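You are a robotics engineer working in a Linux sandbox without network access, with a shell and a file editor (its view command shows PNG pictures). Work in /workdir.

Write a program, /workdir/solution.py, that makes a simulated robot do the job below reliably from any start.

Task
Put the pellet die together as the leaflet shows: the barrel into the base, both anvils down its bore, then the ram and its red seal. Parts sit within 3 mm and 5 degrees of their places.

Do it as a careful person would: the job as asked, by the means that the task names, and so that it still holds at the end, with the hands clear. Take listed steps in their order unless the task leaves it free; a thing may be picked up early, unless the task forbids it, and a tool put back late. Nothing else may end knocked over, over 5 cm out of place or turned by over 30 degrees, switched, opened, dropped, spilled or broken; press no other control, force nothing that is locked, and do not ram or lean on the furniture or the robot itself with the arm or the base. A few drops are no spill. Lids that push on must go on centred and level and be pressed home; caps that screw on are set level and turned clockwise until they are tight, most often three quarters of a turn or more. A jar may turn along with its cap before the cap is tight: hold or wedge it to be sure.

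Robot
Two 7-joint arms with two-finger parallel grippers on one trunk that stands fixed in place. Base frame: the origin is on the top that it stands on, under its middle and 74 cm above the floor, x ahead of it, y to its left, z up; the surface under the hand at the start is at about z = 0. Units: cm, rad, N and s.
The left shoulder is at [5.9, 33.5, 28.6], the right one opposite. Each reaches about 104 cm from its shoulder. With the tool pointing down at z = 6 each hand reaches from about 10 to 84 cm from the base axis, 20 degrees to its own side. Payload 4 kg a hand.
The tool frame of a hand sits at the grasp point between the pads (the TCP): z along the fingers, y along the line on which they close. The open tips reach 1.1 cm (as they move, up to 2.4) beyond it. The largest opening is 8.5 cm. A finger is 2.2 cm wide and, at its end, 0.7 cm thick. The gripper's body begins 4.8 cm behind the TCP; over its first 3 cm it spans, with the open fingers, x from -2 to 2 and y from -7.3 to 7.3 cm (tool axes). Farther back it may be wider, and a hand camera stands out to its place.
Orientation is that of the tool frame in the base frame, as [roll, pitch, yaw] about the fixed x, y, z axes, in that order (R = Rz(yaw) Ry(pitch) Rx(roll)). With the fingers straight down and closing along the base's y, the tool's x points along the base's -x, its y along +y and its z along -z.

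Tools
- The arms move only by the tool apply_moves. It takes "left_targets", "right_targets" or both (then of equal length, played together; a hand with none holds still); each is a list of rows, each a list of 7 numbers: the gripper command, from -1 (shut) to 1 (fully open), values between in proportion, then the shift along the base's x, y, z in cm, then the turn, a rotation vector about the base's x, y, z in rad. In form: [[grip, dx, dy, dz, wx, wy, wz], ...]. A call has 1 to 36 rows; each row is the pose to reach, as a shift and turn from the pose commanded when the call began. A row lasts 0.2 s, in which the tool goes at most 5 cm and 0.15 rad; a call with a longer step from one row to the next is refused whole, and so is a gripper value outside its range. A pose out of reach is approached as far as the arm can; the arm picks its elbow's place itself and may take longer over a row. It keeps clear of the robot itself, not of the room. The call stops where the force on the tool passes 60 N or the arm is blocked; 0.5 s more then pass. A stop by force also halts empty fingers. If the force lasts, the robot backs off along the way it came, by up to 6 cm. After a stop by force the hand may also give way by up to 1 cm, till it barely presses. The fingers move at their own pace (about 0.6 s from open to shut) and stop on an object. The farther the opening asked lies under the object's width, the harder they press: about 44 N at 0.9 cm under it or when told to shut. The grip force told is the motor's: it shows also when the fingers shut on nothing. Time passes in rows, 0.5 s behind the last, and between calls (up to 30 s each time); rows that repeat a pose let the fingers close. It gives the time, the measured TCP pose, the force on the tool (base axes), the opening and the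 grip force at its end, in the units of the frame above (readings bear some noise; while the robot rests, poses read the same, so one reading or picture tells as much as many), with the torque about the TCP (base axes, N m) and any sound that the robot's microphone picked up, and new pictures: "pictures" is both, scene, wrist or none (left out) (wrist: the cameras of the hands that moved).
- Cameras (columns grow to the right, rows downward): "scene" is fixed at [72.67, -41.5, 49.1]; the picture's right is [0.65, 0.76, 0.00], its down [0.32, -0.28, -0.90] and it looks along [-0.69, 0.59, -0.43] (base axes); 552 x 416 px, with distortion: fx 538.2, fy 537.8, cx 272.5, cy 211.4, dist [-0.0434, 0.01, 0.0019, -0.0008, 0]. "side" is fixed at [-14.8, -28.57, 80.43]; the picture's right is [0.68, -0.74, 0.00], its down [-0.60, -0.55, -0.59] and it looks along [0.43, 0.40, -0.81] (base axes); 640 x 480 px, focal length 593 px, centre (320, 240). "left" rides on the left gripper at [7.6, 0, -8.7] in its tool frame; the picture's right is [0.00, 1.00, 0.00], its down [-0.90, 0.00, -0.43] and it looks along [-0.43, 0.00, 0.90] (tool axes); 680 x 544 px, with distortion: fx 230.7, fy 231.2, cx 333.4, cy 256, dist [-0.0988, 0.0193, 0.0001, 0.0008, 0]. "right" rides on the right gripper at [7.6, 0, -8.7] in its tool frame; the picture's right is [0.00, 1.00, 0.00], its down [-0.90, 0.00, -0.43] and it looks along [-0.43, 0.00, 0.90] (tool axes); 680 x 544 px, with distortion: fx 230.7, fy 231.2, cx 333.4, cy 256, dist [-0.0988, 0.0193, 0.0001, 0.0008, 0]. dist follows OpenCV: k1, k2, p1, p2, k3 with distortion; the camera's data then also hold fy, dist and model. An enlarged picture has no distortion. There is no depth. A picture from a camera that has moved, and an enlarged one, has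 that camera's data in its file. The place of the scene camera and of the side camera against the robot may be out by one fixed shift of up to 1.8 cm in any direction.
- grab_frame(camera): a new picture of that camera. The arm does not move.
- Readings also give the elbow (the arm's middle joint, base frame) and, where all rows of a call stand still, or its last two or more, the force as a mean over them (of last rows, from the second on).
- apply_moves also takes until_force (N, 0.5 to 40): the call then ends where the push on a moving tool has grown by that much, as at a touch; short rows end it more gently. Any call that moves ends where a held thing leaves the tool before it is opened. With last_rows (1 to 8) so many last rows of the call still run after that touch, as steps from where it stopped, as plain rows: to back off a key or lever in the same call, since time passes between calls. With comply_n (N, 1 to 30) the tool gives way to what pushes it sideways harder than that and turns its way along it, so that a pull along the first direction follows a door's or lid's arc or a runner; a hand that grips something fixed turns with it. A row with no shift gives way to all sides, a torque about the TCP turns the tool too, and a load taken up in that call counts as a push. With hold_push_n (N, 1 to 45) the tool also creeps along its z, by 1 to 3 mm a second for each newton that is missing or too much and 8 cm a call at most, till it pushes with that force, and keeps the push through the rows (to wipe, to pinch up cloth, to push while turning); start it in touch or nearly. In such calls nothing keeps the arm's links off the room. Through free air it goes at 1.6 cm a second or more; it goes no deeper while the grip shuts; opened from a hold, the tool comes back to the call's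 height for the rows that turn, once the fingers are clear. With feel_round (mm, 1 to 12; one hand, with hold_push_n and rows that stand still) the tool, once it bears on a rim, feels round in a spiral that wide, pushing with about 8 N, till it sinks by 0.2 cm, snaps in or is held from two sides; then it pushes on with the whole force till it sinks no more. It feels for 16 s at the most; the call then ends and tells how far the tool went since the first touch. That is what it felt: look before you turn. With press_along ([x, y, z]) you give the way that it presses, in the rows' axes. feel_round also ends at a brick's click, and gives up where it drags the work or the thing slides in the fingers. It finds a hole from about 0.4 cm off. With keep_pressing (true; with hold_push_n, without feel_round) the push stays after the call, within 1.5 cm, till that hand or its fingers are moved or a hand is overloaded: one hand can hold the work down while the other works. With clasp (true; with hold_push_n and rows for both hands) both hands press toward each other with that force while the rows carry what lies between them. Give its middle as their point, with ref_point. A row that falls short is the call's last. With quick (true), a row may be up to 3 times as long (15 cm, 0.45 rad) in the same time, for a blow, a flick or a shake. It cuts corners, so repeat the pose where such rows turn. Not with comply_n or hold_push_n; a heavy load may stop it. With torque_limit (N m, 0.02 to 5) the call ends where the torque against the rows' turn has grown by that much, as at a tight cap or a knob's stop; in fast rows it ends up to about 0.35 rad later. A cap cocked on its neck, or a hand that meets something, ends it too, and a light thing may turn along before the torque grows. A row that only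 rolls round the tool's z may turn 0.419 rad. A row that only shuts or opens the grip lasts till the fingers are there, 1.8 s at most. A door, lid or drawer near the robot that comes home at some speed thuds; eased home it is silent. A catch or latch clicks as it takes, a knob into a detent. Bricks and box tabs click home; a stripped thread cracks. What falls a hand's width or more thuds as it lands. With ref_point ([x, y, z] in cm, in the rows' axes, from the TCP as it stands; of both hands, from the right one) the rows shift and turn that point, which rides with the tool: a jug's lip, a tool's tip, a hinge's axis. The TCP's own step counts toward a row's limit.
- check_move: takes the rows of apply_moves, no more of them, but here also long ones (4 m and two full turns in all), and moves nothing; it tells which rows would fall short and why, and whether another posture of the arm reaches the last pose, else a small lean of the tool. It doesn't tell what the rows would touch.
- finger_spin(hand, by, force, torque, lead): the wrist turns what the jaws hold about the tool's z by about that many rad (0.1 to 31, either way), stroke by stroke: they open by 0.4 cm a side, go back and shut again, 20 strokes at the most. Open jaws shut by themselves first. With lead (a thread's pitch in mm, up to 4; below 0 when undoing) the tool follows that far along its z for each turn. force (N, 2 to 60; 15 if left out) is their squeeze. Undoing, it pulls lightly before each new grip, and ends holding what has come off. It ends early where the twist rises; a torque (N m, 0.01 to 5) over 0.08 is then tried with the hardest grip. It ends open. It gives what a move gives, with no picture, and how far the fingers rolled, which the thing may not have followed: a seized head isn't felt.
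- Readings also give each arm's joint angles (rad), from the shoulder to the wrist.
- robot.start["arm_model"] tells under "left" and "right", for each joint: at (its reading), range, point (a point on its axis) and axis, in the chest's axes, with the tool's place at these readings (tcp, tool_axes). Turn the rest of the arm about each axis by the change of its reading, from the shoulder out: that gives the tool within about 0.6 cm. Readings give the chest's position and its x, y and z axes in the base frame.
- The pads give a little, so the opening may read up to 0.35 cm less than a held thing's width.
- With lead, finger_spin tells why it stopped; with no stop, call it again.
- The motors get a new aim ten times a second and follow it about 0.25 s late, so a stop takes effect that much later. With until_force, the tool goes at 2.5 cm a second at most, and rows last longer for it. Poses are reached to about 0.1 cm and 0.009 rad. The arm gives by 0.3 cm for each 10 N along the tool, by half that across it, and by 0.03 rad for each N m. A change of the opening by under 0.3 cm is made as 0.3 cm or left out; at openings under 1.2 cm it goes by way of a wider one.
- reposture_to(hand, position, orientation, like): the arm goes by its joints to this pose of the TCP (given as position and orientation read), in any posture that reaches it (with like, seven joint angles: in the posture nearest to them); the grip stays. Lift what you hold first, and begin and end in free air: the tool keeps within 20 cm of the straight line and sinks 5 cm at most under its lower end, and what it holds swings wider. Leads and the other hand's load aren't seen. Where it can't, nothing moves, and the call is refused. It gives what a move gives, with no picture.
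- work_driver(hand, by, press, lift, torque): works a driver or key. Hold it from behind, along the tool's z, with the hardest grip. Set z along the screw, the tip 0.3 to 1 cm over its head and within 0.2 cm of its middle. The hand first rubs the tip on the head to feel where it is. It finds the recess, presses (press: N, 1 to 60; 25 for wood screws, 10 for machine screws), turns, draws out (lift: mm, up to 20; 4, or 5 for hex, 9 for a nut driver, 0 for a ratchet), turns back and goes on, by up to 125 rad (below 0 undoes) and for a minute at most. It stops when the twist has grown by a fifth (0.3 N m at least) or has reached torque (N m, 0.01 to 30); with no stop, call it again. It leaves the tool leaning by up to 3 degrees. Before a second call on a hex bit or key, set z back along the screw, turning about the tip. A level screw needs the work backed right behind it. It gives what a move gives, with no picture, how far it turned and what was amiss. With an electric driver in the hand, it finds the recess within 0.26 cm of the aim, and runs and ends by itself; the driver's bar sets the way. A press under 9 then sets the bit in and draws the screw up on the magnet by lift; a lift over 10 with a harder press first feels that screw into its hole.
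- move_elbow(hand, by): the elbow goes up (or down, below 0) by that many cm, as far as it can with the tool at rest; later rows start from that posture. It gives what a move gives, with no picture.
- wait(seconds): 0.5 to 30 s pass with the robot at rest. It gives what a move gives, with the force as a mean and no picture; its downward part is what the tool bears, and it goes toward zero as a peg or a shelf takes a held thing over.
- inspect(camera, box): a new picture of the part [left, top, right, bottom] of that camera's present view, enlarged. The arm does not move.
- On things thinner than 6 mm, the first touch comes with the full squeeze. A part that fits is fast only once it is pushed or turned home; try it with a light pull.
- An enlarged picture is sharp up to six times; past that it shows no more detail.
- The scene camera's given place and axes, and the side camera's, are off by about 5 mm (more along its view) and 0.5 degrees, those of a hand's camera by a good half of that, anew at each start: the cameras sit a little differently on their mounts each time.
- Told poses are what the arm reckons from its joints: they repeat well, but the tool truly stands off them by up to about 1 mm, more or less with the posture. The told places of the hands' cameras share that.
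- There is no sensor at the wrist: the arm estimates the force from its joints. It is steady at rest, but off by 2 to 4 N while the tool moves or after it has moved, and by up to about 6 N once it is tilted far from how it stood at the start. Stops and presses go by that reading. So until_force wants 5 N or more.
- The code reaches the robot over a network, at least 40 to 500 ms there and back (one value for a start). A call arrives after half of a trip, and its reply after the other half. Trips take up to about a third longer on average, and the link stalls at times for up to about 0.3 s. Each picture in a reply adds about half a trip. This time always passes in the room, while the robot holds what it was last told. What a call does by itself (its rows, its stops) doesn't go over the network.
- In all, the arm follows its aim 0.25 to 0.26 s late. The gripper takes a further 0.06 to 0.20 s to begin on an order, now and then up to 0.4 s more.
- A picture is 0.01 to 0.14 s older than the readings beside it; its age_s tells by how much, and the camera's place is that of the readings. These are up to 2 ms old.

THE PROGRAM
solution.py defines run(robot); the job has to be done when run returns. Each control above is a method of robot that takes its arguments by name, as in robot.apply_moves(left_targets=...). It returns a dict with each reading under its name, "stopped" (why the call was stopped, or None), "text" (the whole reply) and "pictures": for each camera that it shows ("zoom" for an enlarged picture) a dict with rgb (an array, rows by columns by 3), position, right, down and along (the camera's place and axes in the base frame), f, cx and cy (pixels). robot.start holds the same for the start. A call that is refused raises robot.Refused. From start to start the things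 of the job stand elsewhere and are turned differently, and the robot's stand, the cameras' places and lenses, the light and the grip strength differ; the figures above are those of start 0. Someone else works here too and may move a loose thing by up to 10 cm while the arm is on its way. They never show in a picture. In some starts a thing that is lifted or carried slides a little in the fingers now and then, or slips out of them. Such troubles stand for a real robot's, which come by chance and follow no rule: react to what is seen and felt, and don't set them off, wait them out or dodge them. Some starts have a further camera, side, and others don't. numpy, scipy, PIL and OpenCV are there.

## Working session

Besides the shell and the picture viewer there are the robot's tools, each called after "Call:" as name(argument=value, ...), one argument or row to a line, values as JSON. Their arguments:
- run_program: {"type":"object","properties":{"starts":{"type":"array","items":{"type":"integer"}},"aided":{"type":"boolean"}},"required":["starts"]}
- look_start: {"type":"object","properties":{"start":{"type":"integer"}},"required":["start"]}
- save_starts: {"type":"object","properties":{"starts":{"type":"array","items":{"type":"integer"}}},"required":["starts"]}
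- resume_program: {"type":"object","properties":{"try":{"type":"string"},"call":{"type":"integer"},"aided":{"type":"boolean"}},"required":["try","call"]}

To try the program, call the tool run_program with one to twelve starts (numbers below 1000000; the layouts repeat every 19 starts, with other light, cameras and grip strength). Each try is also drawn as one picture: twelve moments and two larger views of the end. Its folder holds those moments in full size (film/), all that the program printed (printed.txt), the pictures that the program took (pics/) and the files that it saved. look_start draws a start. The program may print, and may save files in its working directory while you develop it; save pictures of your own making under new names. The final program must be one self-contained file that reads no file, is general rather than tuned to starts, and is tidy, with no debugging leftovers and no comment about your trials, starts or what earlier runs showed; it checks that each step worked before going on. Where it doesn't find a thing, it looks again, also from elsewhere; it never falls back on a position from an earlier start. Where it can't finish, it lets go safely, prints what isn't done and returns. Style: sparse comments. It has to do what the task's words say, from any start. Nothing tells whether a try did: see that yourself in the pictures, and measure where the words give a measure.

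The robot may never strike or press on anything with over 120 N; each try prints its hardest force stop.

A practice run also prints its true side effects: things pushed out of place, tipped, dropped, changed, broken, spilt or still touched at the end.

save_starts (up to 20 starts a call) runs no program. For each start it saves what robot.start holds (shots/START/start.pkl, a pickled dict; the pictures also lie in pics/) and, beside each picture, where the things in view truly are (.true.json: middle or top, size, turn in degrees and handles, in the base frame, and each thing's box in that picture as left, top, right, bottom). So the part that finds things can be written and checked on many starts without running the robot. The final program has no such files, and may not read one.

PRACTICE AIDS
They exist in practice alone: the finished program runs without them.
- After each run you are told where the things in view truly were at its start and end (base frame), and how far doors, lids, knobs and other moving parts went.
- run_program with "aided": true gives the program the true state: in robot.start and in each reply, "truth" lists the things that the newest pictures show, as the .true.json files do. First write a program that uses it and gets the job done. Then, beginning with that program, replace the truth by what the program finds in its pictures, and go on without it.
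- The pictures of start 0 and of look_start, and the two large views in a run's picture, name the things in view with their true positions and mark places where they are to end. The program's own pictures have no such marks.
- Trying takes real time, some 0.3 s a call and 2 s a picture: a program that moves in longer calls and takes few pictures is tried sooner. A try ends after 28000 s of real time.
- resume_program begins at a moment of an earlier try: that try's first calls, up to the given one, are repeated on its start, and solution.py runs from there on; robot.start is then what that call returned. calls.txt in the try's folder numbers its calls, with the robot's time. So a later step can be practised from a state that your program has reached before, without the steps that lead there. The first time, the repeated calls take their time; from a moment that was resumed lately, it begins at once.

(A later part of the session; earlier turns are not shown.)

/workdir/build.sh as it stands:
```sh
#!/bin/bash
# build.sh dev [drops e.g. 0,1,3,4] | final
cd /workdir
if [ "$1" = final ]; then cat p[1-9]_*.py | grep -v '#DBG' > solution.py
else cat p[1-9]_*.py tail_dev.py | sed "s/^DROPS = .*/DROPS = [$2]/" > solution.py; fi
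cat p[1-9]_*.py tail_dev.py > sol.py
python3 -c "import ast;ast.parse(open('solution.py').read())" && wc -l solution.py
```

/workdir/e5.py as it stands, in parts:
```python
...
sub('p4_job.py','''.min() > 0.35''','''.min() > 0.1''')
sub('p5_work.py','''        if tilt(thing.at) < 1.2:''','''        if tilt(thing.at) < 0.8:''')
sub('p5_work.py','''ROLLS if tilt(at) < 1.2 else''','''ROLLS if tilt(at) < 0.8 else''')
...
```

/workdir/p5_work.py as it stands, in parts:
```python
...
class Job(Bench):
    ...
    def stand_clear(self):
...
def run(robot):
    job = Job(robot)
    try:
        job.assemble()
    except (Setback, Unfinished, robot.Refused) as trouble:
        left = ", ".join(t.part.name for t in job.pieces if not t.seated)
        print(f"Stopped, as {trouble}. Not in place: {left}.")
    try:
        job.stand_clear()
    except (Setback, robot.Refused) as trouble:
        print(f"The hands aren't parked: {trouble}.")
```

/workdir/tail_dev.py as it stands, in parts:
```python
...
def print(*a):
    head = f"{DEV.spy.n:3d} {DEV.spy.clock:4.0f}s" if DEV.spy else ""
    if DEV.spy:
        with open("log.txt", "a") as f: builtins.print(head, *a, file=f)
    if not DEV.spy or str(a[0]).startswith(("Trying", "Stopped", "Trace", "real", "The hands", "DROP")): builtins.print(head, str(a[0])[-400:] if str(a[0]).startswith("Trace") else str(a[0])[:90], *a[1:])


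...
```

```bash
cd /workdir && cat p3_arms.py p4_job.py
```

```text
# ---------------------------------------------------------------- arms

FULL_WIDTH, WRIST, UPPER_ARM, FOREARM = 8.5, 30.95, 42.08, 31.43
ELBOW_UP = [0, 0.4, 0, 1.5, 0, 1.3, 0]
DOWN = pose(turn=np.pi * X)
PALM = box((-2.2, 2.2), (-4.5, 4.5), (-9.8, -4.8))
TABLE = box((-200, 200), (-200, 200), (-50, -0.02))
POST = [rod((0, 0, 0), (0, 0, 9), 5.1), box((-11.2, 8.0), (-2.8, 2.8), (8.7, 11.3)),
        rod((0, 0, 11), (-13, 0, 60), 2.6)]


class Setback(Exception):
    """A step went wrong in a way that another attempt may mend."""


@lru_cache(maxsize=64)
def finger_solids(width):
    tip, solids = tip_reach(width), []
    for side in (1, -1):
        face, back = side * width / 2, side * (width / 2 + PAD_THICKNESS)
        solids.append(box((-PAD_HALF, PAD_HALF), (face, back), (tip - PAD_LENGTH, tip)))
        solids.append(Solid(grid((-0.8, 0.8), (back, back + side * 0.5), (tip - 0.9,))
                            + grid((-0.8, 0.8), (back, back + side * 1.0), (tip - 3.6,))))
        solids.append(Solid(grid((-1.9, 1.9), (back, back + side * 1.0), (tip - 3.6,))
                            + grid((-2, 2), (face + side * 3.3,), (tip - 4.7,))
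                            + grid((-2, 2), (side * 1.0, side * 6.9), (-7.5,))))
    return solids


@lru_cache(maxsize=64)
def hand_cloud(width):
    """Points on the outside of the hand, in the tool's frame."""
    body = [box((-2.2, 2.2), (-7.1, 7.1), (-9.8, -6.2)), box((-7, 10.2), (-2.1, 2.1), (-11.9, -7.7)),
            box((3.5, 8.2), (-5, 5), (-16.4, -13.1)), rod((0, 0, -8), (0, 0, -22), 4.4, 10),
            rod((0, 0, -22), (0, 0, -WRIST - 4.5), 5.5, 8)]
    fingers = [s.wires(spacing) for s, spacing in zip(finger_solids(width), (0.8, 0.8, 1.2) * 2)]
    return np.vstack(fingers + [s.wires(3.5) for s in body])


def tool_pose(position, yaw, swing=(0, 0, 0)):
    """A tool that points down, turned by `yaw` and then swung about its own axes."""
    return pose(position, yaw * UP) @ DOWN @ pose(turn=swing)


def yaw_and_swing(tool):
    swing = turn_between(np.eye(4), along((0, 0, 0), -tool[:3, 2]))
    level = pose(turn=-swing) @ tool
    return bearing(level[:3, 0]), swing @ level[:3, :3]


def wrist_of(tool):
    return tool[:3, 3] - WRIST * tool[:3, 2]


def backed(tool, by):
    return shifted(tool, -by * tool[:3, 2])


def densified(path, step, turn):
    poses = []
    for a, b in zip(path, path[1:]):
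        shift, swing = b[:3, 3] - a[:3, 3], turn_between(a, b)
        n = int(max(1, np.ceil(np.linalg.norm(shift) / step), np.ceil(np.linalg.norm(swing) / turn)))
        for k in np.arange(1, n + 1) / n:
            m = pose(turn=k * swing) @ a
            m[:3, 3] = a[:3, 3] + k * shift
            poses.append(m)
    return poses


class Hand:
    """One arm with its gripper and camera."""

    def __init__(self, robot, side):
        self.robot, self.side = robot, side
        self.reading, self.lens = robot.start, robot.start["pictures"][side]
        self.aim = self.measured()
        self.width = FULL_WIDTH
        self.mount = self.told_mount = np.linalg.inv(self.aim) @ View(self.lens).frame
        self.mount_score = 0.0
        foot, joint = np.array(robot.start["arm_model"][side]["point"][:2]) + robot.start["chest position"]
        self.shoulder = np.array([foot[0], foot[1], joint[2]])
        outward = 0.6 * np.sign(self.shoulder[1])
        self.rest = tool_pose(self.shoulder + 33 * heading(outward) + 9 * UP, outward)
        self.load = self.held = self.hold = None
        self.trail = []

    def __getitem__(self, name):
        return np.array(self.reading[f"{self.side}_{name}"], float)

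    def measured(self):
        return pose(self["position"], Rotation.from_euler("xyz", self["orientation"]).as_rotvec())

    @property
    def opening(self):
        return round(float(self["opening"]), 1)

    # ---- pictures

    def expected_view(self):
        return View(self.lens, self.aim @ self.mount)

    def view_of(self, picture):
        """The camera's told place is steadier than the told TCP, so the aim is taken from it."""
        self.aim = View(picture).frame @ np.linalg.inv(self.told_mount)
        return View(picture, self.aim @ self.mount)

    def look(self):
        return self.view_of(self.robot.grab_frame(camera=self.side)["pictures"][self.side])

    def enlarge(self, pixel, half_height):
        size = self.expected_view().size
        half = np.clip(half_height, size[1] / 12, size[1] / 2 - 2) * size / size[1]
        middle = np.clip(pixel, half + 1, size - half - 1)
        reply = self.robot.inspect(camera=self.side, box=np.rint([*middle - half, *middle + half]).astype(int).tolist())
        return self.view_of(reply["pictures"]["zoom"])

    def zoom(self, point, radius):
        wide = self.expected_view()
        pixel = wide.project(point)
        if not wide.inside(pixel):
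            return self.look()
        return self.enlarge(pixel, np.abs(wide.project(point + radius * wide.frame[:3, 1]) - pixel).max())

    def calibrate(self):
        """Find where the camera truly sits from how it sees the pads."""
        self.grip(3.0)
        view = View(self.zoom(apply(self.aim, 0.6 * UP), 2.3).picture, self.told_mount)
        options = dict(sigma=[0.5] * 3 + [0.004] * 3, prior=np.eye(4))
        guesses = [pose(self.told_mount[:3, :3] @ np.multiply(d, (0.22, 0.22, 0.45))) for d in grid(*[(-1, 0, 1)] * 3)]
        rough, _ = best_fit(view, Pads(self["opening"]), guesses, window=18, **options)
        at, score = max((fit(view, Pads(self["opening"] + d), rough, window=6, **options) for d in (-0.01, 0.01, 0.03)),
                        key=lambda r: r[1])
        if score > max(self.mount_score, 0.45):
            self.mount, self.mount_score = np.linalg.inv(at) @ self.told_mount, score
        print(f"  calibrate {self.side} {score:.2f}", (self.mount - self.told_mount)[:3, 3].round(2))  #DBG

    # ---- shape

    def fingers(self):
        return [s.placed(self.aim) for s in finger_solids(self.opening)]

    def screens(self):
        """What rides on the hand and hides things from its camera."""
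        load = [self.load.part.solid.placed(self.aim @ self.held)] if self.load else []
        return self.fingers() + [PALM.placed(self.aim)] + load

    def cloud(self):
        points = hand_cloud(self.opening)
        return np.vstack([points, apply(self.held, self.load.part.solid.wires(1.0))]) if self.load else points

    def column(self):
        foot = self.shoulder * [1, 1, 0]
        return [rod(foot, self.shoulder, 4.9), rod(self.shoulder - 5.5 * UP, self.shoulder + 5.5 * UP, 7.0)]

    def links(self):
        elbow, wrist, tips = self["elbow"], wrist_of(self.aim), apply(self.aim, 3 * UP)
        return [rod(self.shoulder, elbow, 5.5, 8), rod(elbow, wrist, 5.5, 8), rod(wrist, tips, 9, 8)]

    # ---- reach

    def twist(self, tool):
        return wrap(yaw_and_swing(tool)[0] - bearing(wrist_of(tool) - self.shoulder))

    def strain(self, tool):
        """How near the arm, with its elbow up, comes to its limits; infinite beyond them."""
        span = wrist_of(tool) - self.shoulder
        length = np.linalg.norm(span)
        if not 24.9 < length < 72.3:
            return np.inf
        out = span / length
        lift = unit(UP - out * out[2])
        ahead = (UPPER_ARM ** 2 - FOREARM ** 2 + length ** 2) / (2 * length)
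        forearm = unit(span - ahead * out - np.sqrt(UPPER_ARM ** 2 - ahead ** 2) * lift)
        bend, twist = np.arccos(np.clip(forearm @ tool[:3, 2], -1, 1)), abs(self.twist(tool))
        if bend > 1.95 or twist > 2.8:
            return np.inf
        excess = (29 - length) / 3, (length - 66) / 4, (bend - 1.6) / 0.3, (0.35 - bend) / 0.25, (twist - 2.1) / 0.5
        return float(np.sum(np.maximum(excess, 0) ** 2))

    def crossing(self, a, b, curved):
        """A path on which the wrist's last joint stays clear of its stop."""
        (yaw, swing_a), (_, swing_b) = yaw_and_swing(a), yaw_and_swing(b)
        span_a, span_b = wrist_of(a) - self.shoulder, wrist_of(b) - self.shoulder
        sweep = wrap(bearing(span_b) - bearing(span_a))
        turn = sweep + self.twist(b) - self.twist(a)
        count = int(2 + gap(a, b) / 3 + abs(turn) / 0.25 + np.linalg.norm(swing_b - swing_a) / 0.12)
        path = []
        for t in np.arange(1, count + 1) / count:
            m = tool_pose((1 - t) * a[:3, 3] + t * b[:3, 3], yaw + t * turn, (1 - t) * swing_a + t * swing_b)
            if curved:
                radius = (1 - t) * np.hypot(*span_a[:2]) + t * np.hypot(*span_b[:2])
                wrist = self.shoulder + radius * heading(bearing(span_a) + t * sweep)
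                m = shifted(m, (wrist - wrist_of(m)) * [1, 1, 0])
            path.append(m)
        return path

    def route(self, goal, solids, lowest=0.0):
        """Legs that lead up, across and down without touching the solids, or None."""
        start, cloud = self.aim, self.cloud()

        def room(tool):
            return clearances(apply(tool, cloud), solids, 2.0).min()

        ends = [(end, room(end)) for end in (start, goal)]
        level = max(start[2, 3], goal[2, 3], lowest)
        best = None, -np.inf
        for rise, out, back, curved in sorted(grid((0, 4, 9, 16, 26), (0, 5, 11), (0, 5, 11), (False, True)), key=sum):
            a, b = backed(start, out), backed(goal, back)
            height = max(level + rise, a[2, 3], b[2, 3])
            if rise and height > 48:
                continue
            top_a, top_b = (shifted(m, (height - m[2, 3]) * UP) for m in (a, b))
            legs = [densified([start, a, top_a], 2, 1), self.crossing(top_a, top_b, curved),
                    densified([top_b, b, goal], 2, 1)]
            slack = 0.0
            for tool in itertools.chain(*legs):
                free = room(tool)
                need = min([1.5] + [0.8 * r + 0.12 * gap(tool, end) for end, r in ends])
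                slack = min(slack, free - need + 0.05)
                stuck = gap(tool, start) > 3 and self.strain(tool) == np.inf
                if stuck or slack <= best[1] or free < min([0.4] + [r - 0.1 for _, r in ends]):
                    break
            else:
                best = legs, slack
                if slack >= 0:
                    break
        return best[0]

    # ---- moves

    def rows(self, poses):
        rows, last = [], np.zeros(3)
        for m in poses:
            turn = turn_between(self.aim, m)
            last = min((turn + k * 2 * np.pi * unit(turn) for k in (-1, 0, 1)), key=lambda t: np.linalg.norm(t - last))
            rows.append([2 * self.width / FULL_WIDTH - 1, *(m[:3, 3] - self.aim[:3, 3]).tolist(), *last.tolist()])
        return {f"{self.side}_targets": rows}

    def reaches(self, *paths):
        share = 34 // len(paths)
        poses = [path[i] for path in paths for i in np.unique(np.linspace(len(path) - 1, 0, share).round().astype(int))]
        try:
            text = self.robot.check_move(**self.rows(poses))["text"]
        except self.robot.Refused as refusal:
            print("  check refused", refusal)  #DBG
            return False
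        if "every row is in reach" not in text: print("  check:", text[:300])  #DBG
        return "every row is in reach" in text

    def play(self, path, step, **options):
        """Run through the poses; returns why the arm stopped on the way, or None."""
        poses = densified([self.aim] + list(path), step, 0.11)
        while poses:
            count = min(36, next((i for i, m in enumerate(poses) if swing_between(self.aim, m) > 1.6), 36))
            batch, poses = poses[:count], poses[count:]
            self.reading = self.robot.apply_moves(**self.rows(batch), **options)
            self.aim = batch[-1]
            if self.reading["stopped"]:
                self.aim = self.measured()
                return self.reading["stopped"]
        return None

    def move(self, *path, step=4.5, **options):
        """Go through free air."""
        step = min(step, 3.0) if self.load else step
        stop = self.play(path, step, **options)
        if stop and "left the tool" in stop and not self.load:
            passed = int(np.argmin([gap(self.aim, m) for m in path]))
            stop = self.play(path[passed:], step, **options)
        reached = self.measured()
        if stop or gap(reached, self.aim) > 0.6 or swing_between(reached, self.aim) > 0.05:
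            self.aim = reached
            raise Setback(f"the {self.side} arm stopped short: {stop or 'out of reach'}")

    def unwind(self):
        """Turn the last joint away from its stop, and bring a shoulder that leans backward round to the front."""
        sense = np.sign(self.robot.start["arm_model"][self.side]["axis"][-1][2])
        turn = -0.5 * sense * self["joint angles"][-1]
        self.move(pose(self.aim[:3, 3], turn * UP) @ shifted(self.aim, -self.aim[:3, 3]))
        if self["joint angles"][1] < 0:
            self.move(shifted(self.aim, 6 * UP))
            with suppress(self.robot.Refused):
                self.swing_to(self.aim)
            print("  unflipped", self["joint angles"], self["position"], self["elbow"])  #DBG

    def swing_to(self, tool):
        """Go by the joints into the posture with the elbow up."""
        angles = Rotation.from_matrix(tool[:3, :3]).as_euler("xyz")
        self.reading = self.robot.reposture_to(hand=self.side, position=tool[:3, 3].tolist(),
                                               orientation=angles.tolist(), like=ELBOW_UP)
        self.aim, self.trail = self.measured(), []

    def follow(self, legs):
        self.trail = legs[0][-1:]
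        for i, leg in enumerate(legs):
            if gap(self.aim, leg[-1]) > 0.3 or swing_between(self.aim, leg[-1]) > 0.01:
                self.move(*leg)
            self.trail += leg * (i > 0)

    def retrace(self, solids):
        """Go back along the last way as far as that is still free; tells whether the hand moved."""
        trail, self.trail = self.trail[::-1], []
        trail = list(itertools.dropwhile(lambda m: m[2, 3] < self.aim[2, 3] - 0.5, trail))
        path = list(itertools.takewhile(lambda m: clearances(apply(m, self.cloud()), solids, 1).min() > 0.05,
                                        densified([self.aim] + trail, 1.5, 0.1)))
        if path:
            print("  retrace", len(path))  #DBG
            self.move(*path)
        return bool(path)

    def reposture(self, solids):
        """Rise clear of the table and go to the rest by the joints."""
        rise = densified([self.aim, shifted(self.aim, max(0, self.rest[2, 3] - self.aim[2, 3]) * UP)], 2, 1)
        self.play(itertools.takewhile(lambda m: clearances(apply(m, self.cloud()), solids, 1).min() > 0.05, rise), 3)
        if self.measured()[2, 3] < 22:
            raise Setback(f"the {self.side} arm finds no way out")
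        print("  reposture")  #DBG
        self.swing_to(self.rest)

    def grip(self, width):
        if width != self.width:
            self.width = width
            self.reading = self.robot.apply_moves(**self.rows([self.aim] * 2))
< truncated lines 327-397 >
...for t in self.loose() if t.at is not None and t not in but]
        if self.base.at is not None and self.base not in but:
            solids += [part.solid.placed(shifted(self.base.at, z * UP)) for part, z in self.layers()]
        if self.leaflet is not None:
            solids.append(LEAFLET.placed(self.leaflet))
        return solids + POST + [s for hand in self.hands for s in hand.column()]

    def screens(self, hand, *but):
        holder = list(HOLDER.solids(self.holder)) if self.holder is not None and HOLDER not in but else []
        return self.standing(but) + holder + hand.screens()

    def obstacles(self, hand, *but):
        return self.fixtures(*but) + self.other(hand).links()

    def fixtures(self, *but):
        """All that stays in a hand's way when the other arm has made room."""
        solids = [TABLE] + self.standing(but)
        if self.holder is not None:
            solids += HOLDER.solids(self.holder)
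        if self.base.at is not None and self.base not in but:
            low, middle, high = (self.die_pose(z)[:3, 3] for z in (0, 1.2, 1.8))
            if self.nipple is None:
                solids.append(rod(low, high, 5.7))
            else:
                solids.append(rod(middle, middle + 5.8 * self.nipple, 0.75, 8))
        return solids

    def from_die(self, points):
        return np.inf if self.base.at is None else np.linalg.norm((points - self.base.at[:3, 3])[..., :2], axis=-1)

    def ledges(self):
        """The heights and radii of the places on the die where a part may come to rest."""
        if not self.pieces[0].seated:
            return [(BASE.height, BASE.radius), (RECESS, BARREL.radius)]
        return [(BASE.height, BASE.radius), (BARREL_TOP, BARREL.radius), (LODGED, 0.5)]

    def floors(self, point):
        """The heights on which a part at `point` may rest."""
        outside, _ = HOLDER.rim(self.holder, point)
        ledges = [height for height, radius in self.ledges() if self.from_die(point) < radius + 1]
        return [0.0] * int(outside > -2.5) + [HOLDER.top] * int(outside < 1.5) + ledges

    def can_rest(self, part, at, floor):
        outside, _ = HOLDER.rim(self.holder, at[:3, 3])
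        off_axis = self.from_die(at[:3, 3])
        if floor > HOLDER.top:
            return off_axis < dict(self.ledges())[floor] and (floor in (RECESS, LODGED) or not 0.08 < tilt(at) < 1.3)
        if 0.08 < tilt(at) < 1.3:
            return floor == 0 and abs(outside) < part.radius + 0.6
        if floor == 0:
            half_width = part.radius if tilt(at) < 1 else min(part.radius, part.height / 2)
            return min(outside, off_axis - BASE.radius) > half_width - 0.3
        return outside < 0.5

    # ---- measuring

    def shape(self, thing, lying=False):
        """The base is measured together with all that is seated in it."""
        if thing is self.base:
            return Stack(self.layers())
        return Polished(thing.part) if lying and thing.part is not SEAL else thing.part

    def stances(self, view, part, rough):
        """The ways in which a part that is roughly so placed may rest: (axis, floor, play of the axis)."""
        middle, floors = rough[:3, 3], self.floors(rough[:3, 3])
        outside, away = HOLDER.rim(self.holder, middle)
        stances = [(upward(rough), floor, 0.05) for floor in floors if tilt(rough) > 0.08]
        if tilt(rough) < 0.8:
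            stances += [(UP, floor, 0.002) for floor in floors]
        if tilt(rough) < 0.8 and abs(outside) < part.radius + 0.6:
            stances += [(np.cos(lean) * UP + np.sin(lean) * away, 0.0, 0.08) for lean in LEANS[part]]
        if part is ANVIL or (part is not SEAL and tilt(rough) > 0.8):
            way, sight = view.streak_way(middle, 0.6 * part.radius), unit(view.eye - middle)
            stances += [(way, floor, 0.03) for floor in floors]
            stances += [(unit(sight + k * way), LODGED, 0.1) for k in (-2.4, -1, 1, 2.4) if LODGED in floors]
        return stances

    def doubt(self, view, part, at):
        """What speaks against a fit: only the seal is red, no part is brass, and a hole looks like an end face."""
        face = at[:3, 3] + part.height / 2 * at[2, 2] * at[:3, 2]
        ring = face + 0.575 * (part.radius + 0.65) * circle(12) @ at[:3, :3].T
        red = np.median(view.sample(view.redness, ring)) > 0.12
        brass = part is ANVIL and np.median(view.sample(view.warmth, at[:3, 3] + 0.3 * circle(12))) > 0.3
        if brass or red != (part is SEAL):
            return 1.0
        holes = [apply(self.holder, HOLDER.socket + HOLDER.socket_top * UP)]
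        if self.pieces[0].seated and self.base.at is not None:
            holes.append(self.die_pose(BARREL_TOP)[:3, 3])
        on_hole = any(np.linalg.norm(view.on_plane(view.project(face), hole[2]) - hole) < 0.45 for hole in holes)
        return (on_hole and part.radius < 1) * (0.42 if tilt(at) < 0.5 else 0.08)

    def evidence(self, view, part, at, screens):
        """How well the picture bears the pose out. The flanks of lying steel mirror the table and hardly show."""
        lying = tilt(at) > 0.7 and part is not SEAL
        score = agreement(view, part, at, screens, lacking=0.3 if lying or part is RAM else 0.1)
        if lying:
            sideways = 1 - (unit(view.eye - at[:3, 3]) @ at[:3, 2]) ** 2
            score += 0.5 * sideways * (min(sheen(view, part, at), 0.65) - score)
        return score - self.doubt(view, part, at)

    def settle(self, view, part, guess, screens, fell=True):
        """Fit a loose part near `guess`, resting on what lies under it, and on its side mainly if it fell."""
        window = max(3, 0.2 * view.scale(guess[:3, 3]))
        rough, _ = best_fit(view, part, nudged(guess, 0.15), [0.6, 0.6, 0.3] + [0.08] * 3, window, screens=screens)
        options = []
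        for axis, floor, play in self.stances(view, part, rough):
            anchor = part.height / 2 * (min(axis[2], upward(rough)[2]) > 0.7)
            start = along((0, 0, 0), axis)
            height = floor + part.middle_height(tilt(start)) + anchor * axis[2]
            start[:3, 3] = view.on_plane(view.project(rough[:3, 3] + anchor * upward(rough)), height)[0] - anchor * axis
            for near in [start] if anchor else nudged(start, 0.2):
                at, _ = fit(view, part, near, [0.5, 0.5, 0.05, play, play, play], 0.6 * window + 1.5, screens)
                score = self.evidence(view, part, at, screens) - 0.15 * (not fell and tilt(at) > 0.8)
                upright = score > SEEN and tilt(at) < 0.02
                options.append((score + 0.06 * upright + 0.25 * self.can_rest(part, at, floor), score, at))
        _, score, at = max(options, key=lambda o: o[0])
        return at, score

    def gauge(self, hand, thing, view, guess):
        """The thing's pose near `guess`, and how well it matches."""
        screens = self.screens(hand, thing)
        if thing is not self.base:
            return self.settle(view, thing.part, guess, screens, thing.fell)
        return best_fit(view, self.shape(thing), nudged(pose((*guess[:2, 3], thing.seat)), 0.15),
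                        [1, 1, 0.08, 0.002, 0.002, 0.002], max(3, 0.3 * view.scale(guess[:3, 3])), screens=screens)

    def examine(self, hand, thing, guess=None):
        """Measure the thing in an enlarged picture; tells whether it is there."""
        guess = thing.at if guess is None else guess
        middle = guess[:3, 3] + (thing is self.base) * 0.6 * self.layers()[-1][1] * UP
        view = hand.zoom(middle, thing.part.extent + 0.8)
        fits = [self.gauge(hand, thing, view, guess)]
        if fits[0][1] < 0.45:
            def near(points):
                return np.linalg.norm(points - guess[:3, 3], axis=1) < 2

            lying = tilt(guess) > 1.2
            rests = [shifted(guess, -guess[:3, 3] * [1, 1, 0])] + resting_poses(thing.part, lying)
            guesses = search(view, self.shape(thing, lying), rests, near, thing.part, 4)
            fits += [self.gauge(hand, thing, view, g) for g in guesses]
        at, score = max(fits, key=lambda f: f[1])
        DEV.note(hand, view, thing, at, score, "examine", self.shape(thing), self.screens(hand, thing))  #DBG
        if score <= SEEN or not self.vacant(thing, at):
            return False
        if thing is self.base and ((nipple := find_nipple(view, at)) is not None or thing.at is None):
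            self.nipple = nipple
        thing.at = at
        return True

    def vacant(self, thing, at):
        """Whether no other known thing takes up that place."""
        others = self.standing([thing] + self.pieces * (thing is self.base))
        return clearances(at[None, :3, 3], others, 1).min() > 0.1

    def glance(self, hand):
        """Take a wide picture and bring the holder and the leaflet up to date."""
        view = hand.look()
        self.read_furniture(view, self.screens(hand, HOLDER), 2)
        return view

    def read_furniture(self, view, screens, trust):
        at, score = find_leaflet(view)
        if score > 3.3 - 0.3 * trust and score + trust > self.leaflet_rank:
            self.leaflet, self.leaflet_rank = at, score + trust
        at, score = find_holder(view, screens)
        if score and self.holder_rank > 2 and swing_between(at, self.holder) > np.pi / 2:
            at = at if share_in_view(view, HOLDER, at, screens) > 0.8 else at @ pose(turn=np.pi * UP)
        if self.holder is not None and share_in_view(view, HOLDER, self.holder, screens) > 0.45:
            kept, kept_score = fit_holder(view, self.holder, screens)
            if kept_score + 0.05 * (self.holder_rank > 2) > score:
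                at, score = kept, kept_score
        if score > SEEN and (trust or score > self.holder_rank):
            self.holder, self.holder_rank = at, score + trust
        DEV.furniture(self, score)  #DBG

    # ---- searching

    def odds(self, things):
        """For each of the table's spots, how likely it is that one of the missing things lies there."""
        def around(centre, spread):
            return np.exp(-np.linalg.norm((SPOTS - centre)[:, :2], axis=1) / spread) / spread ** 2

        odds = 0.0
        for thing in things:
            if thing.last is None:
                odds += around(self.holder[:3, 3], 14 if thing is self.base else 6)
            else:
                odds += around(thing.last, 5) + 0.1 * around(thing.last, 15) + 0.1 * around(self.holder[:3, 3], 7)
        return odds * np.all([solid.distance(SPOTS) > 0 for solid in self.standing()], 0)

    def tiles(self, hand, odds):
        """Enlarged pictures of the likeliest spots in view, whose odds then fall."""
        wide = hand.expected_view()
        pixels, ranges = wide.project(SPOTS), np.linalg.norm(SPOTS - wide.eye, axis=1)
        shown = wide.inside(pixels) & (ranges < 60) & ~hidden_by(self.screens(hand, HOLDER), wide.eye, SPOTS - 0.4 * UP)
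        least = 0.02 * odds.sum()
        for _ in range(8):
            best = np.argsort(-odds * shown)[:150]
            halves = wide.size[1] * np.clip([wide.scale(p) / 42 for p in SPOTS[best]], 1 / 12, 1 / 3)
            apart = np.max(np.abs(pixels[best, None] - pixels) * wide.size[1] / wide.size, 2)
            covers = (apart < 0.88 * halves[:, None]) & shown
            i = np.argmax(covers @ odds)
            if covers[i] @ odds <= least:
                return
            odds[covers[i]] *= 0.08
            yield hand.enlarge(pixels[best[i]], halves[i])

    def comb(self, hand, view, thing, fallen):
        """Search one picture for the thing."""
        part, screens = thing.part, self.screens(hand, thing, HOLDER, *self.pieces * (thing is self.base))
        if part is not RAM:
            screens.append(HOLDER.solids(self.holder)[1])

        def wanted(points):
            large = part.radius * view.f[0] > 9 * np.linalg.norm(points - view.eye, axis=1)
            misled = sum((np.linalg.norm(points - decoy, axis=1) < 1.2 for decoy in thing.decoys), 0)
            lettered = fallen & HOLDER.on_label(self.holder, points)
            return large & (misled < 2) & ~lettered & ~hidden_by(screens, view.eye, points + 0.3 * UP)

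        if part is SEAL and view.redness.max() < 0.15:
            return False
        shape, rests = self.shape(thing, fallen), resting_poses(part, fallen)
        guesses = search(view, shape, rests, wanted, part, 6)
        for height, radius in self.ledges()[:2] if thing.fell else ():
            raised = [shifted(rest, (height - 0.4) * UP) for rest in rests]
            guesses += search(view, shape, raised, lambda p: wanted(p) & (self.from_die(p) < radius), part, 2)
        fits = [self.gauge(hand, thing, view, guess) for guess in guesses]
        tried = []
        for at, score in sorted(fits, key=lambda f: -f[1]):
            shown = share_in_view(view, self.shape(thing), at, screens) > 0.55 and self.vacant(thing, at)
            if score > SEEN - 0.03 and shown and len(tried) < 2 and all(gap(at, t) > 1 for t in tried):
                print(f"    comb {part.name} {at[:3, 3].round(1)} {score:.2f} fallen {fallen}")  #DBG
                if self.examine(hand, thing, at):
                    return True
                tried.append(at)
        return False

    def scan(self, hand, things, odds):
        """Search from where the hand is for the things whose places aren't known: standing, then lying."""
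        views = itertools.tee(itertools.chain([self.glance(hand)], self.tiles(hand, odds)))
        socket = pose(apply(self.holder, HOLDER.socket + (HOLDER.top + RAM.height / 2) * UP))
        for thing in things:
            if thing.part is RAM and thing.at is None and flat_gap(socket, hand.aim) < 25:
                self.examine(hand, thing, socket)
        for lying in (False, True):
            for view in views[lying]:
                sought = [t for t in things if t.at is None and (t.fell or not lying)]
                for thing in sorted(sought, key=lambda t: -t.part.radius):
                    self.comb(hand, view, thing, lying)
                if all(t.at is not None for t in sought):
                    break

    def review(self, hand, target):
        """Check that what lies round the target is still where it was, and find what isn't."""
        wide = self.glance(hand)
        for thing in [self.base, *self.loose()]:
            if thing.at is None or thing is target:
                continue
            shown = share_in_view(wide, self.shape(thing), thing.at, self.screens(hand, thing))
            if flat_gap(thing.at, hand.aim) > 20 or shown < 0.7:
                continue
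            if self.gauge(hand, thing, wide, thing.at)[1] < 0.25 and not self.examine(hand, thing):
                print(f"  review: {thing.part.name} not at its place")  #DBG
                before = thing.at
                thing.lose()
                self.scan(hand, [thing], self.odds([thing]))
                if thing.at is None:
                    thing.at = before
```

```bash
cd /workdir && python3 - <<'E'
s=open('p5_work.py').read()
s=s.replace("""    except (Setback, Unfinished, robot.Refused) as trouble:
        left = ", ".join(t.part.name for t in job.pieces if not t.seated)
        print(f"Stopped, as {trouble}. Not in place: {left}.")
    try:
        job.stand_clear()
    except (Setback, robot.Refused) as trouble:
""","""    except Exception as trouble:
        import traceback; traceback.print_exc()  #DBG
        left = ", ".join(t.part.name for t in job.pieces if not t.seated)
        print(f"Stopped: {trouble}. Not in place: {left}.")
    try:
        job.stand_clear()
    except Exception as trouble:
        import traceback; traceback.print_exc()  #DBG
""")
open('p5_work.py','w').write(s)
E
cat tail_dev.py; cat sm.py; sed -n 1,75p p4_job.py
```

```text
# ================================================================ development only
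import os, pickle, time, traceback, builtins
np.set_printoptions(precision=2, suppress=True, linewidth=200)
NAMES = {"base": "die base", "barrel": "die barrel", "anvil": "die anvil", "ram": "die ram", "seal": "ram seal"}


DROPS = [] # SET


class Spy:
    def __init__(self, robot):
        self.robot, self.start, self.Refused = robot, robot.start, robot.Refused
        self.n, self.truth, self.clock, self.log = 0, {}, 0, []
        self.take(robot.start)
        self.rng = np.random.default_rng(int(robot.start["pictures"]["left"]["rgb"].sum()))
        self.drops = list(DROPS)

    def take(self, r):
        self.clock = r.get("clock", self.clock)
        if r.get("truth"):
            self.truth = {}
            for t in r["truth"]: self.truth.setdefault(t["name"], []).append(t)

    def dropping(self, kw):
        job = DEV.job
        hand = next((h for h in job.hands if h.load), None) if job else None
        if hand is None or f"{hand.side}_targets" not in kw or len(kw) > 1: return None
        key, i = f"{hand.side}_targets", job.pieces.index(hand.load)
        rows = kw[key]
        if i not in self.drops or len(rows) < 3 or self.rng.random() > (0.8 if np.linalg.norm(rows[-1][1:3]) > 6 else 0.15): return None
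        self.drops.remove(i)
        k, grip = int(self.rng.integers(0, len(rows) - 1)), rows[0][0]
        kw[key] = [[(2 * (hand.hold.open + 0.5) / 8.5 - 1) if j >= k else grip, *row[1:]] for j, row in enumerate((rows + rows[-1:] * 2)[:k + 3])]
        print(f"DROP {hand.load.part.name} near {(hand.aim[:3, 3] + rows[k][1:4]).round(0)}")
        return key, grip

    def __getattr__(self, name):
        def call(**kw):
            self.n += 1
            drop = name == "apply_moves" and self.dropping(kw)
            r = getattr(self.robot, name)(**kw)
            if drop:
                key, grip = drop
                r = dict(self.robot.apply_moves(**{key: [[grip, 0, 0, 0, 0, 0, 0]] * 2}), stopped="stopped: the held thing left the tool")
            self.take(r)
            self.log.append((self.n, name, kw, {k: v for k, v in r.items() if k != "pictures"}))
            if r.get("stopped") and "until_force" not in kw: print("  STOPPED", r["stopped"])
            if any(w in r.get("text", "") for w in ("thud", "click", "crack", "heard", "sound")): print("  SOUND", [l for l in r["text"].split("\n") if any(w in l for w in ("thud", "click", "crack", "heard", "sound"))])
            return r
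        return call


class Dev:
    spy, k, notes, job = None, 0, [], None

    def note(self, hand, view, thing, at, score, tag, shape, screens, change=None):
        self.k += 1
        text = f"   [{self.k}] {tag} {thing.part.name} {hand.side[0]} {score:.2f} {at[:3, 3]} tilt {np.degrees(tilt(at)):.1f} {view.scale(at[:3, 3]):.0f}px/cm"
        if change is not None: text += f" slid {change[:3, 3]} {np.degrees(tilt(change)):.1f}"
        ts = self.spy.truth.get(NAMES[thing.part.name]) if self.spy else None
        if ts:
            def centre(t):
                c = np.array(t["centre"], float)
                return c - heading(np.radians(t["yaw"]) + np.pi / 2) if thing.part is BASE else c
            t = min(ts, key=lambda t: np.linalg.norm(centre(t) - at[:3, 3]))
            text += f"  ERR {at[:3, 3] - centre(t)} t{t['tilt']}"
        print(text)
        if self.spy is None: return
        os.makedirs("dbg", exist_ok=True)
        m = view.rgb[:, :, ::-1].copy()
        for u in visible_edges(view, shape, at, screens, 72)[1]: cv2.circle(m, (int(u[0] * 16), int(u[1] * 16)), 14, (0, 255, 0), -1, cv2.LINE_AA, 4)
        cv2.putText(m, f"{self.k} {tag} {thing.part.name} {score:.2f}", (5, 30), 0, 1, (0, 255, 255), 2)
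        cv2.imwrite(f"dbg/{self.k:03d}.jpg", m)
        self.notes.append(dict(k=self.k, call=self.spy.n, tag=tag, part=thing.part.name, at=at, score=score, aim=hand.aim, frame=view.frame, held=hand.held,
                               opening=hand.opening, screens=[s.corners for s in screens], layers=[(p.name, z) for p, z in getattr(shape, "layers", [])],
                               picture={k: (cv2.imencode(".png", v)[1] if k == "rgb" else v) for k, v in view.picture.items()}))

    def furniture(self, bench, score):
        self.job = bench
        f = lambda m: None if m is None else f"({m[0, 3]:.1f},{m[1, 3]:.1f},{np.degrees(bearing(m[:3, 0])):.0f})"
        print(f"   holder {f(bench.holder)} {score:.2f} leaflet {f(bench.leaflet)} {bench.leaflet_rank:.1f}")


DEV = Dev()
plain_run = run


def print(*a):
    head = f"{DEV.spy.n:3d} {DEV.spy.clock:4.0f}s" if DEV.spy else ""
    if DEV.spy:
        with open("log.txt", "a") as f: builtins.print(head, *a, file=f)
    if not DEV.spy or str(a[0]).startswith(("Trying", "Stopped", "Trace", "real", "The hands", "DROP")): builtins.print(head, str(a[0])[-400:] if str(a[0]).startswith("Trace") else str(a[0])[:90], *a[1:])


def run(robot):
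    DEV.spy, DEV.k, DEV.notes, DEV.job = Spy(robot), 0, [], None
    t0, c0 = time.time(), time.process_time()
    try:
        plain_run(DEV.spy)
    except Exception:
        print(traceback.format_exc())
    finally:
        print(f"real {time.time() - t0:.0f} s, cpu {time.process_time() - c0:.0f} s")
        pickle.dump(dict(log=DEV.spy.log, notes=DEV.notes), open("dev.pkl", "wb"))
#!/usr/bin/env python3
# short summary of run logs: sm.py runs/013_start1 ...
import sys,re
for run in sys.argv[1:]:
    print('==',run)
    low=[]
    for l in open(f'{run}/log.txt'):
        l=l.rstrip()
        m=re.search(r'\[(\d+)\] (\w+) (\w+) \w ([\d.]+)',l)
        if m:
            if float(m[4])<0.42 and not (m[2]=='on_axis' and m[3]=='anvil'): print(l[:150])
            elif m[2]=='held':
                sl=re.search(r'slid \[(.*?)\] ([\d.]+)',l); v=[abs(float(x)) for x in sl[1].split()]
                if max(v)>0.2 or float(sl[2])>3: print(l[:170])
            continue
        if re.search(r'holder |comb |calibrate .* 0\.[6-9]|lower: |is in place|press short',l): continue
        if re.search(r'short -?0\.[01]\d of',l): continue
        print(l[:190])


# ---------------------------------------------------------------- the bench

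SEEN = 0.33
RECESS, BARREL_TOP = 1.6, 5.6
LODGED = BARREL_TOP - 0.45
SPOTS = np.array(grid(np.arange(-14, 82, 2.0), np.arange(-70, 71, 2.0), (0.6,)))
LEANS = {BASE: (), BARREL: (0.28,), ANVIL: (), RAM: (), SEAL: (0.4, 0.62)}


@dataclass(eq=False)
class Thing:
    """A part on the bench; `seat` is the height of its middle in the finished die."""
    part: Part
    seat: float
    at: np.ndarray = None
    last: np.ndarray = None
    entered: bool = False
    seated: bool = False
    fell: bool = False
    attempts: int = 0
    decoys: list = field(default_factory=list)

    def lose(self, near=None):
        self.last = near if near is not None else self.last if self.at is None else self.at[:3, 3]
        self.at, self.entered = None, False

    def reject(self):
        """A place that has misled twice is passed over in later searches."""
        self.decoys.append(self.at[:3, 3])
        self.lose()


def resting_poses(part, fallen):
    if fallen:
        return [pose((part.radius + 0.4) * UP, np.pi / 2 * hinge) for hinge in circle(32)[:16]]
    upright = pose((0, 0, part.height / 2 + {BASE: 0, RAM: HOLDER.top}.get(part, 0.4)))
    leaning = [pose(part.middle_height(lean) * UP, lean * hinge) for lean, hinge in grid(LEANS[part], circle(12))]
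    return [upright] + leaning


class Bench:
    """What is known of the things on the table, and the ways of finding it out."""

    def __init__(self, robot):
        self.robot = robot
        self.hands = [Hand(robot, side) for side in ("left", "right")]
        self.base = Thing(BASE, 1.2, seated=True)
        self.pieces = [Thing(BARREL, 3.6), Thing(ANVIL, 2.1), Thing(ANVIL, 3.1), Thing(RAM, 6.5), Thing(SEAL, 6.1)]
        self.holder = self.leaflet = self.nipple = None
        self.holder_rank = self.leaflet_rank = 0.0

    # ---- model

    def other(self, hand):
        return self.hands[hand is self.hands[0]]

    def loose(self):
        return [t for t in self.pieces if not t.seated and t not in [h.load for h in self.hands]]

    def layers(self, extra=()):
        return [(t.part, t.seat - self.base.seat) for t in [self.base, *self.pieces]
                if (t.seated or t in extra) and t.part is not ANVIL]

    def die_pose(self, height):
        return pose((*self.base.at[:2, 3], self.base.at[2, 3] - self.base.seat + height))

    def standing(self, but=()):
        """The solids of the parts, the robot's own fixed parts and the leaflet."""
        solids = [t.part.solid.placed(t.at) for t in self.loose() if t.at is not None and t not in but]
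        if self.base.at is not None and self.base not in but:
            solids += [part.solid.placed(shifted(self.base.at, z * UP)) for part, z in self.layers()]
        if self.leaflet is not None:
            solids.append(LEAFLET.placed(self.leaflet))
```

```bash
cd /workdir && cat p1_vision.py | head -330
```

```text
"""Assemble the pellet die: barrel into the base, two anvils, the ram, then the red seal.

Units are cm, rad and N. A pose is a 4x4 matrix; a part's axis is its pose's z.
"""
import itertools
from contextlib import suppress
from dataclasses import dataclass, field
from functools import cached_property, lru_cache

import cv2
import numpy as np
from numpy.lib.stride_tricks import sliding_window_view
from scipy.spatial import ConvexHull
from scipy.spatial.transform import Rotation

X, Y, UP = np.eye(3)


# ---------------------------------------------------------------- geometry

def unit(v):
    return v / np.maximum(np.linalg.norm(v, axis=-1, keepdims=True), 1e-9)


def wrap(angle):
    return (angle + np.pi) % (2 * np.pi) - np.pi


def heading(angle):
    return np.array([np.cos(angle), np.sin(angle), 0.0])


def bearing(v):
    return np.arctan2(v[1], v[0])


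def pose(position=(0, 0, 0), turn=(0, 0, 0)):
    m = np.eye(4)
    m[:3, :3] = cv2.Rodrigues(np.array(turn, float))[0]
    m[:3, 3] = position
    return m


def along(position, axis):
    """The pose at `position` whose z is `axis`."""
    cross = np.cross(UP, axis)
    hinge = unit(cross) if cross.any() else X
    return pose(position, hinge * np.arctan2(np.linalg.norm(cross), axis[2]))


def shifted(m, by):
    m = m.copy()
    m[:3, 3] += by
    return m


def apply(m, points):
    return np.asarray(points) @ m[:3, :3].T + m[:3, 3]


def turn_between(a, b):
    return Rotation.from_matrix(b[:3, :3] @ a[:3, :3].T).as_rotvec()


def swing_between(a, b):
    return np.linalg.norm(turn_between(a, b))


def gap(a, b):
    return np.linalg.norm(a[:3, 3] - b[:3, 3])


def flat_gap(a, b):
    return np.linalg.norm(a[:2, 3] - b[:2, 3])


def tilt(m):
    return np.arccos(min(abs(m[2, 2]), 1))


def upward(m):
    return m[:3, 2] * (np.sign(m[2, 2]) or 1)


def circle(n):
    angle = np.arange(n) * 2 * np.pi / n
    return np.column_stack([np.cos(angle), np.sin(angle), np.zeros(n)])


def segments(pairs, spacing):
    """Points and tangents along straight edges."""
    points, tangents = [], []
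    for a, b in np.asarray(pairs, float):
        n = max(2, int(np.linalg.norm(b - a) / spacing))
        points.append(a + np.outer((np.arange(n) + 0.5) / n, b - a))
        tangents.append(np.tile(unit(b - a), (n, 1)))
    return np.vstack(points), np.vstack(tangents)


def joined(edge_sets):
    return tuple(np.vstack(column) for column in zip(*edge_sets))


class Solid:
    """A convex body, as the planes that bound it."""

    def __init__(self, corners):
        self.corners = np.asarray(corners, float)
        self.hull = ConvexHull(self.corners)
        self.planes = np.unique(self.hull.equations.round(5), axis=0)
        self.low, self.high = self.corners.min(0), self.corners.max(0)

    def placed(self, at):
        return Solid(apply(at, self.corners))

    def distance(self, points):
        return (points @ self.planes[:, :3].T + self.planes[:, 3]).max(-1)

    def hides(self, eye, points):
        start = self.planes[:, :3] @ eye + self.planes[:, 3]
        end = points @ self.planes[:, :3].T + self.planes[:, 3]
        cut = start / np.where(start == end, 1e-9, start - end)
        enter = np.where(start > 0, np.where(end < 0, cut, np.inf), 0).max(-1)
        leave = np.where((start <= 0) & (end > 0), cut, 1).min(-1)
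        return enter < leave

    def wires(self, spacing):
        pairs = {tuple(sorted(p)) for face in self.hull.simplices for p in itertools.combinations(face, 2)}
        inner, _ = segments(self.corners[sorted(pairs)], spacing)
        return np.vstack([self.corners[self.hull.vertices], inner])


def grid(*ranges):
    return list(itertools.product(*ranges))


def box(*ranges):
    return Solid(grid(*ranges))


def rod(a, b, radius, sides=16):
    a, b = np.array(a, float), np.array(b, float)
    ring = apply(along(a, unit(b - a)), radius * circle(sides))
    return Solid(np.vstack([ring, ring + b - a]))


def hidden_by(solids, eye, points):
    hidden = np.zeros(len(points), bool)
    for solid in solids:
        hidden |= solid.hides(eye, points)
    return hidden


def clearances(points, solids, limit):
    """The least distance from the points to each solid, up to `limit`."""
    low, high = points.min(0) - limit, points.max(0) + limit
    return np.array([min(limit, s.distance(points).min()) if np.all((s.high > low) & (s.low < high)) else limit
                     for s in solids])


# ---------------------------------------------------------------- shapes

@dataclass(eq=False)
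class Part:
    """A turned part, with its origin in its middle."""
    name: str
    radius: float
    height: float
    chamfer: float
    bore: float = 0.0
    bore_chamfer: float = 0.0
    bands: tuple = ()

    @cached_property
    def solid(self):
        end = (self.height / 2 - 0.02) * UP
        return rod(-end, end, self.radius - 0.02)

    @property
    def extent(self):
        return np.hypot(self.radius, self.height / 2)

    def middle_height(self, lean):
        return self.radius * np.sin(lean) + self.height / 2 * np.cos(lean)

    def edges(self, eye, n=48):
        """Points and tangents of the rims and flanks that are seen from `eye`."""
        r, h, c, k = self.radius, self.height / 2, self.chamfer, self.bore_chamfer
        out = circle(n)
        around = out[:, [1, 0, 2]] * [-1, 1, 0]
        rims = [(r, z, [(1, 0)]) for z in self.bands]
        for s in (1, -1):
            rims += [(r - c, s * h, [(0, s), (1, s)]), (r, s * (h - c), [(1, 0), (1, s)])]
            if self.bore and s * eye[2] > h:
                rims += [(self.bore + k, s * h, [(0, s)]), (self.bore, s * (h - k), [(-1, s)])]
        edges = []
        for radius, z, faces in rims:
            seen = np.any([a * (out @ eye - radius) + b * (eye[2] - z) > 0 for a, b in faces], 0)
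            edges.append((radius * out[seen] + z * UP, around[seen]))
        reach = np.hypot(*eye[:2])
        if reach > 1.5 * r:
            count = np.clip(self.height * reach / np.linalg.norm(eye) * n / (2 * np.pi * r), 2, n / 2)
            feet = [r * heading(bearing(eye) + s * np.arccos(r / reach)) for s in (1, -1)]
            edges.append(segments([(f - (h - c) * UP, f + (h - c) * UP) for f in feet], self.height / count))
        return joined(edges)


BASE = Part("base", 3.6, 2.4, 0.045, 2.03, 0.12)
BARREL = Part("barrel", 2.0, 4.0, 0.055, 0.665, 0.12, bands=(-0.245, 0.15))
ANVIL = Part("anvil", 0.65, 1.0, 0.05)
RAM = Part("ram", 0.65, 5.8, 0.1)
SEAL = Part("seal", 1.3, 1.0, 0.05, 0.675, 0.1)


class Squeezed:
    """A soft part that is pressed oval, by the share `loss` along the direction `across`."""

    def __init__(self, part, across, loss):
        sideways = np.cross(across, UP)
        self.part = part
        self.stretch = np.eye(3) - loss * np.outer(across, across) + 0.012 * np.outer(sideways, sideways)

    def edges(self, eye, n=48):
        return tuple(a @ self.stretch for a in self.part.edges(eye, n))


class Polished:
    """A steel part seen from the side, with the streaks that run along its flank."""

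    def __init__(self, part):
        self.part = part

    def edges(self, eye, n=48):
        end = (self.part.height / 2 - 0.1) * UP
        feet = [self.part.radius * heading(bearing(eye) + a) for a in np.linspace(-1.1, 1.1, 6)]
        streaks = segments([(f - end, f + end) for f in feet], 10 * self.part.radius / n)
        return joined([self.part.edges(eye, n), streaks])


class Stack:
    """Parts on one axis, each with the height of its middle over the stack's origin."""

    def __init__(self, layers):
        self.layers = layers

    def edges(self, eye, n=48):
        edges = []
        for i, (part, z) in enumerate(self.layers):
            points, tangents = part.edges(eye - z * UP, n)
            points = points + z * UP
            shown = np.ones(len(points), bool)
            for other, level in self.layers[:i] + self.layers[i + 1:]:
                shown &= ~other.solid.hides(eye - level * UP, points - level * UP)
            edges.append((points[shown], tangents[shown]))
        return joined(edges)


class Holder:
    """The blue plate with the ram's socket; its origin is on the table."""
    half, top = np.array([9.0, 6.0]), 0.8
    socket, socket_radius, socket_top = np.array([6.0, 2.5, 0.0]), 1.4, 2.4

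    def edges(self, eye, n=48):
        plate = [(x * self.half[0], y * self.half[1], self.top) for x, y in ((1, 1), (-1, 1), (-1, -1), (1, -1))]
        label = [((-4, y, self.top), (4, y, self.top)) for y in (-5.8, -4.75)]
        out = circle(n // 2)
        rim = self.socket + self.socket_radius * out + self.socket_top * UP
        return joined([segments(list(zip(plate, plate[1:] + plate[:1])) + label, 30 / n), (rim, np.cross(UP, out))])

    def rim(self, at, point):
        """How far the point lies beyond the plate's rim, and the way that leads out from the plate there."""
        local = apply(np.linalg.inv(at), point)[:2]
        beyond = np.abs(local) - self.half
        way = unit(np.maximum(beyond, 0) + 1e-6 * (beyond == beyond.max()))
        return beyond @ way, at[:3, :2] @ (way * np.sign(local))

    def on_label(self, at, points):
        local = apply(np.linalg.inv(at), points)
        return (np.abs(local[:, 0]) < 4.8) & (np.abs(local[:, 1] + 5.3) < 1)

    def solids(self, at):
        plate = box(*[(-h, h) for h in self.half], (0, self.top - 0.02))
        socket = rod(self.socket, self.socket + self.socket_top * UP, self.socket_radius)
        return plate.placed(at), socket.placed(at)


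HOLDER = Holder()
PAD_HALF, PAD_LENGTH, PAD_CORNER, PAD_RUBBER, PAD_THICKNESS = 1.1, 3.75, 0.5, 0.158, 0.66


def tip_reach(width):
    """How far the finger tips stand beyond the TCP."""
    return np.interp(width, [0, 1.3, 2.6, 4, 5, 6, 7.3, 8.5], [2.42, 2.44, 2.39, 2.25, 2.09, 1.89, 1.53, 1.09])


class Pads:
    """The finger pads in the tool's frame."""

    def __init__(self, width):
        self.width = width

    def edges(self, eye, n=48):
        half, r, tip = PAD_HALF, PAD_CORNER, tip_reach(self.width)
        root, pairs = tip - PAD_LENGTH, []
        centre = np.array([half - r, 0, tip - r])
        sight = unit((centre - eye) * [1, 0, 1])
        crown = centre + r * np.array([sight[2], 0, -sight[0]])
        for s in (1, -1):
            face, seam, back = (s * (self.width / 2 + d) for d in (0, PAD_RUBBER, PAD_THICKNESS))
            pairs += [((half, y, root + 0.1), (half, y, tip - r - 0.1)) for y in (seam, back)]
            pairs += [((half, seam, root), (half, back, root)),
                      ((-half, face, root + 1.2), (-half, face, tip - r - 0.1)),
                      ((half - r - 0.1, face, tip), (r + 0.1 - half, face, tip)),
                      (crown + (face + s * 0.1) * Y, crown + (back - s * 0.1) * Y)]
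        return joined(segments([p], np.linalg.norm(np.subtract(*p)) * 4 / n) for p in pairs)


# ---------------------------------------------------------------- pictures

class View:
    """A picture with its camera model; `frame` has the axes right, down and along."""

    def __init__(self, picture, frame=None):
        self.picture, self.rgb = picture, picture["rgb"]
        if frame is None:
            frame = np.eye(4)
            frame[:3] = np.column_stack([picture[k] for k in ("right", "down", "along", "position")])
        self.frame, self.eye = frame, frame[:3, 3]
        self.f = np.array([picture["f"], picture.get("fy", picture["f"])])
        self.centre = np.array([picture["cx"], picture["cy"]]) - 0.5
```

```bash
cd /workdir && ./build.sh dev 0,1,3,4
```

```text
1965 solution.py
```

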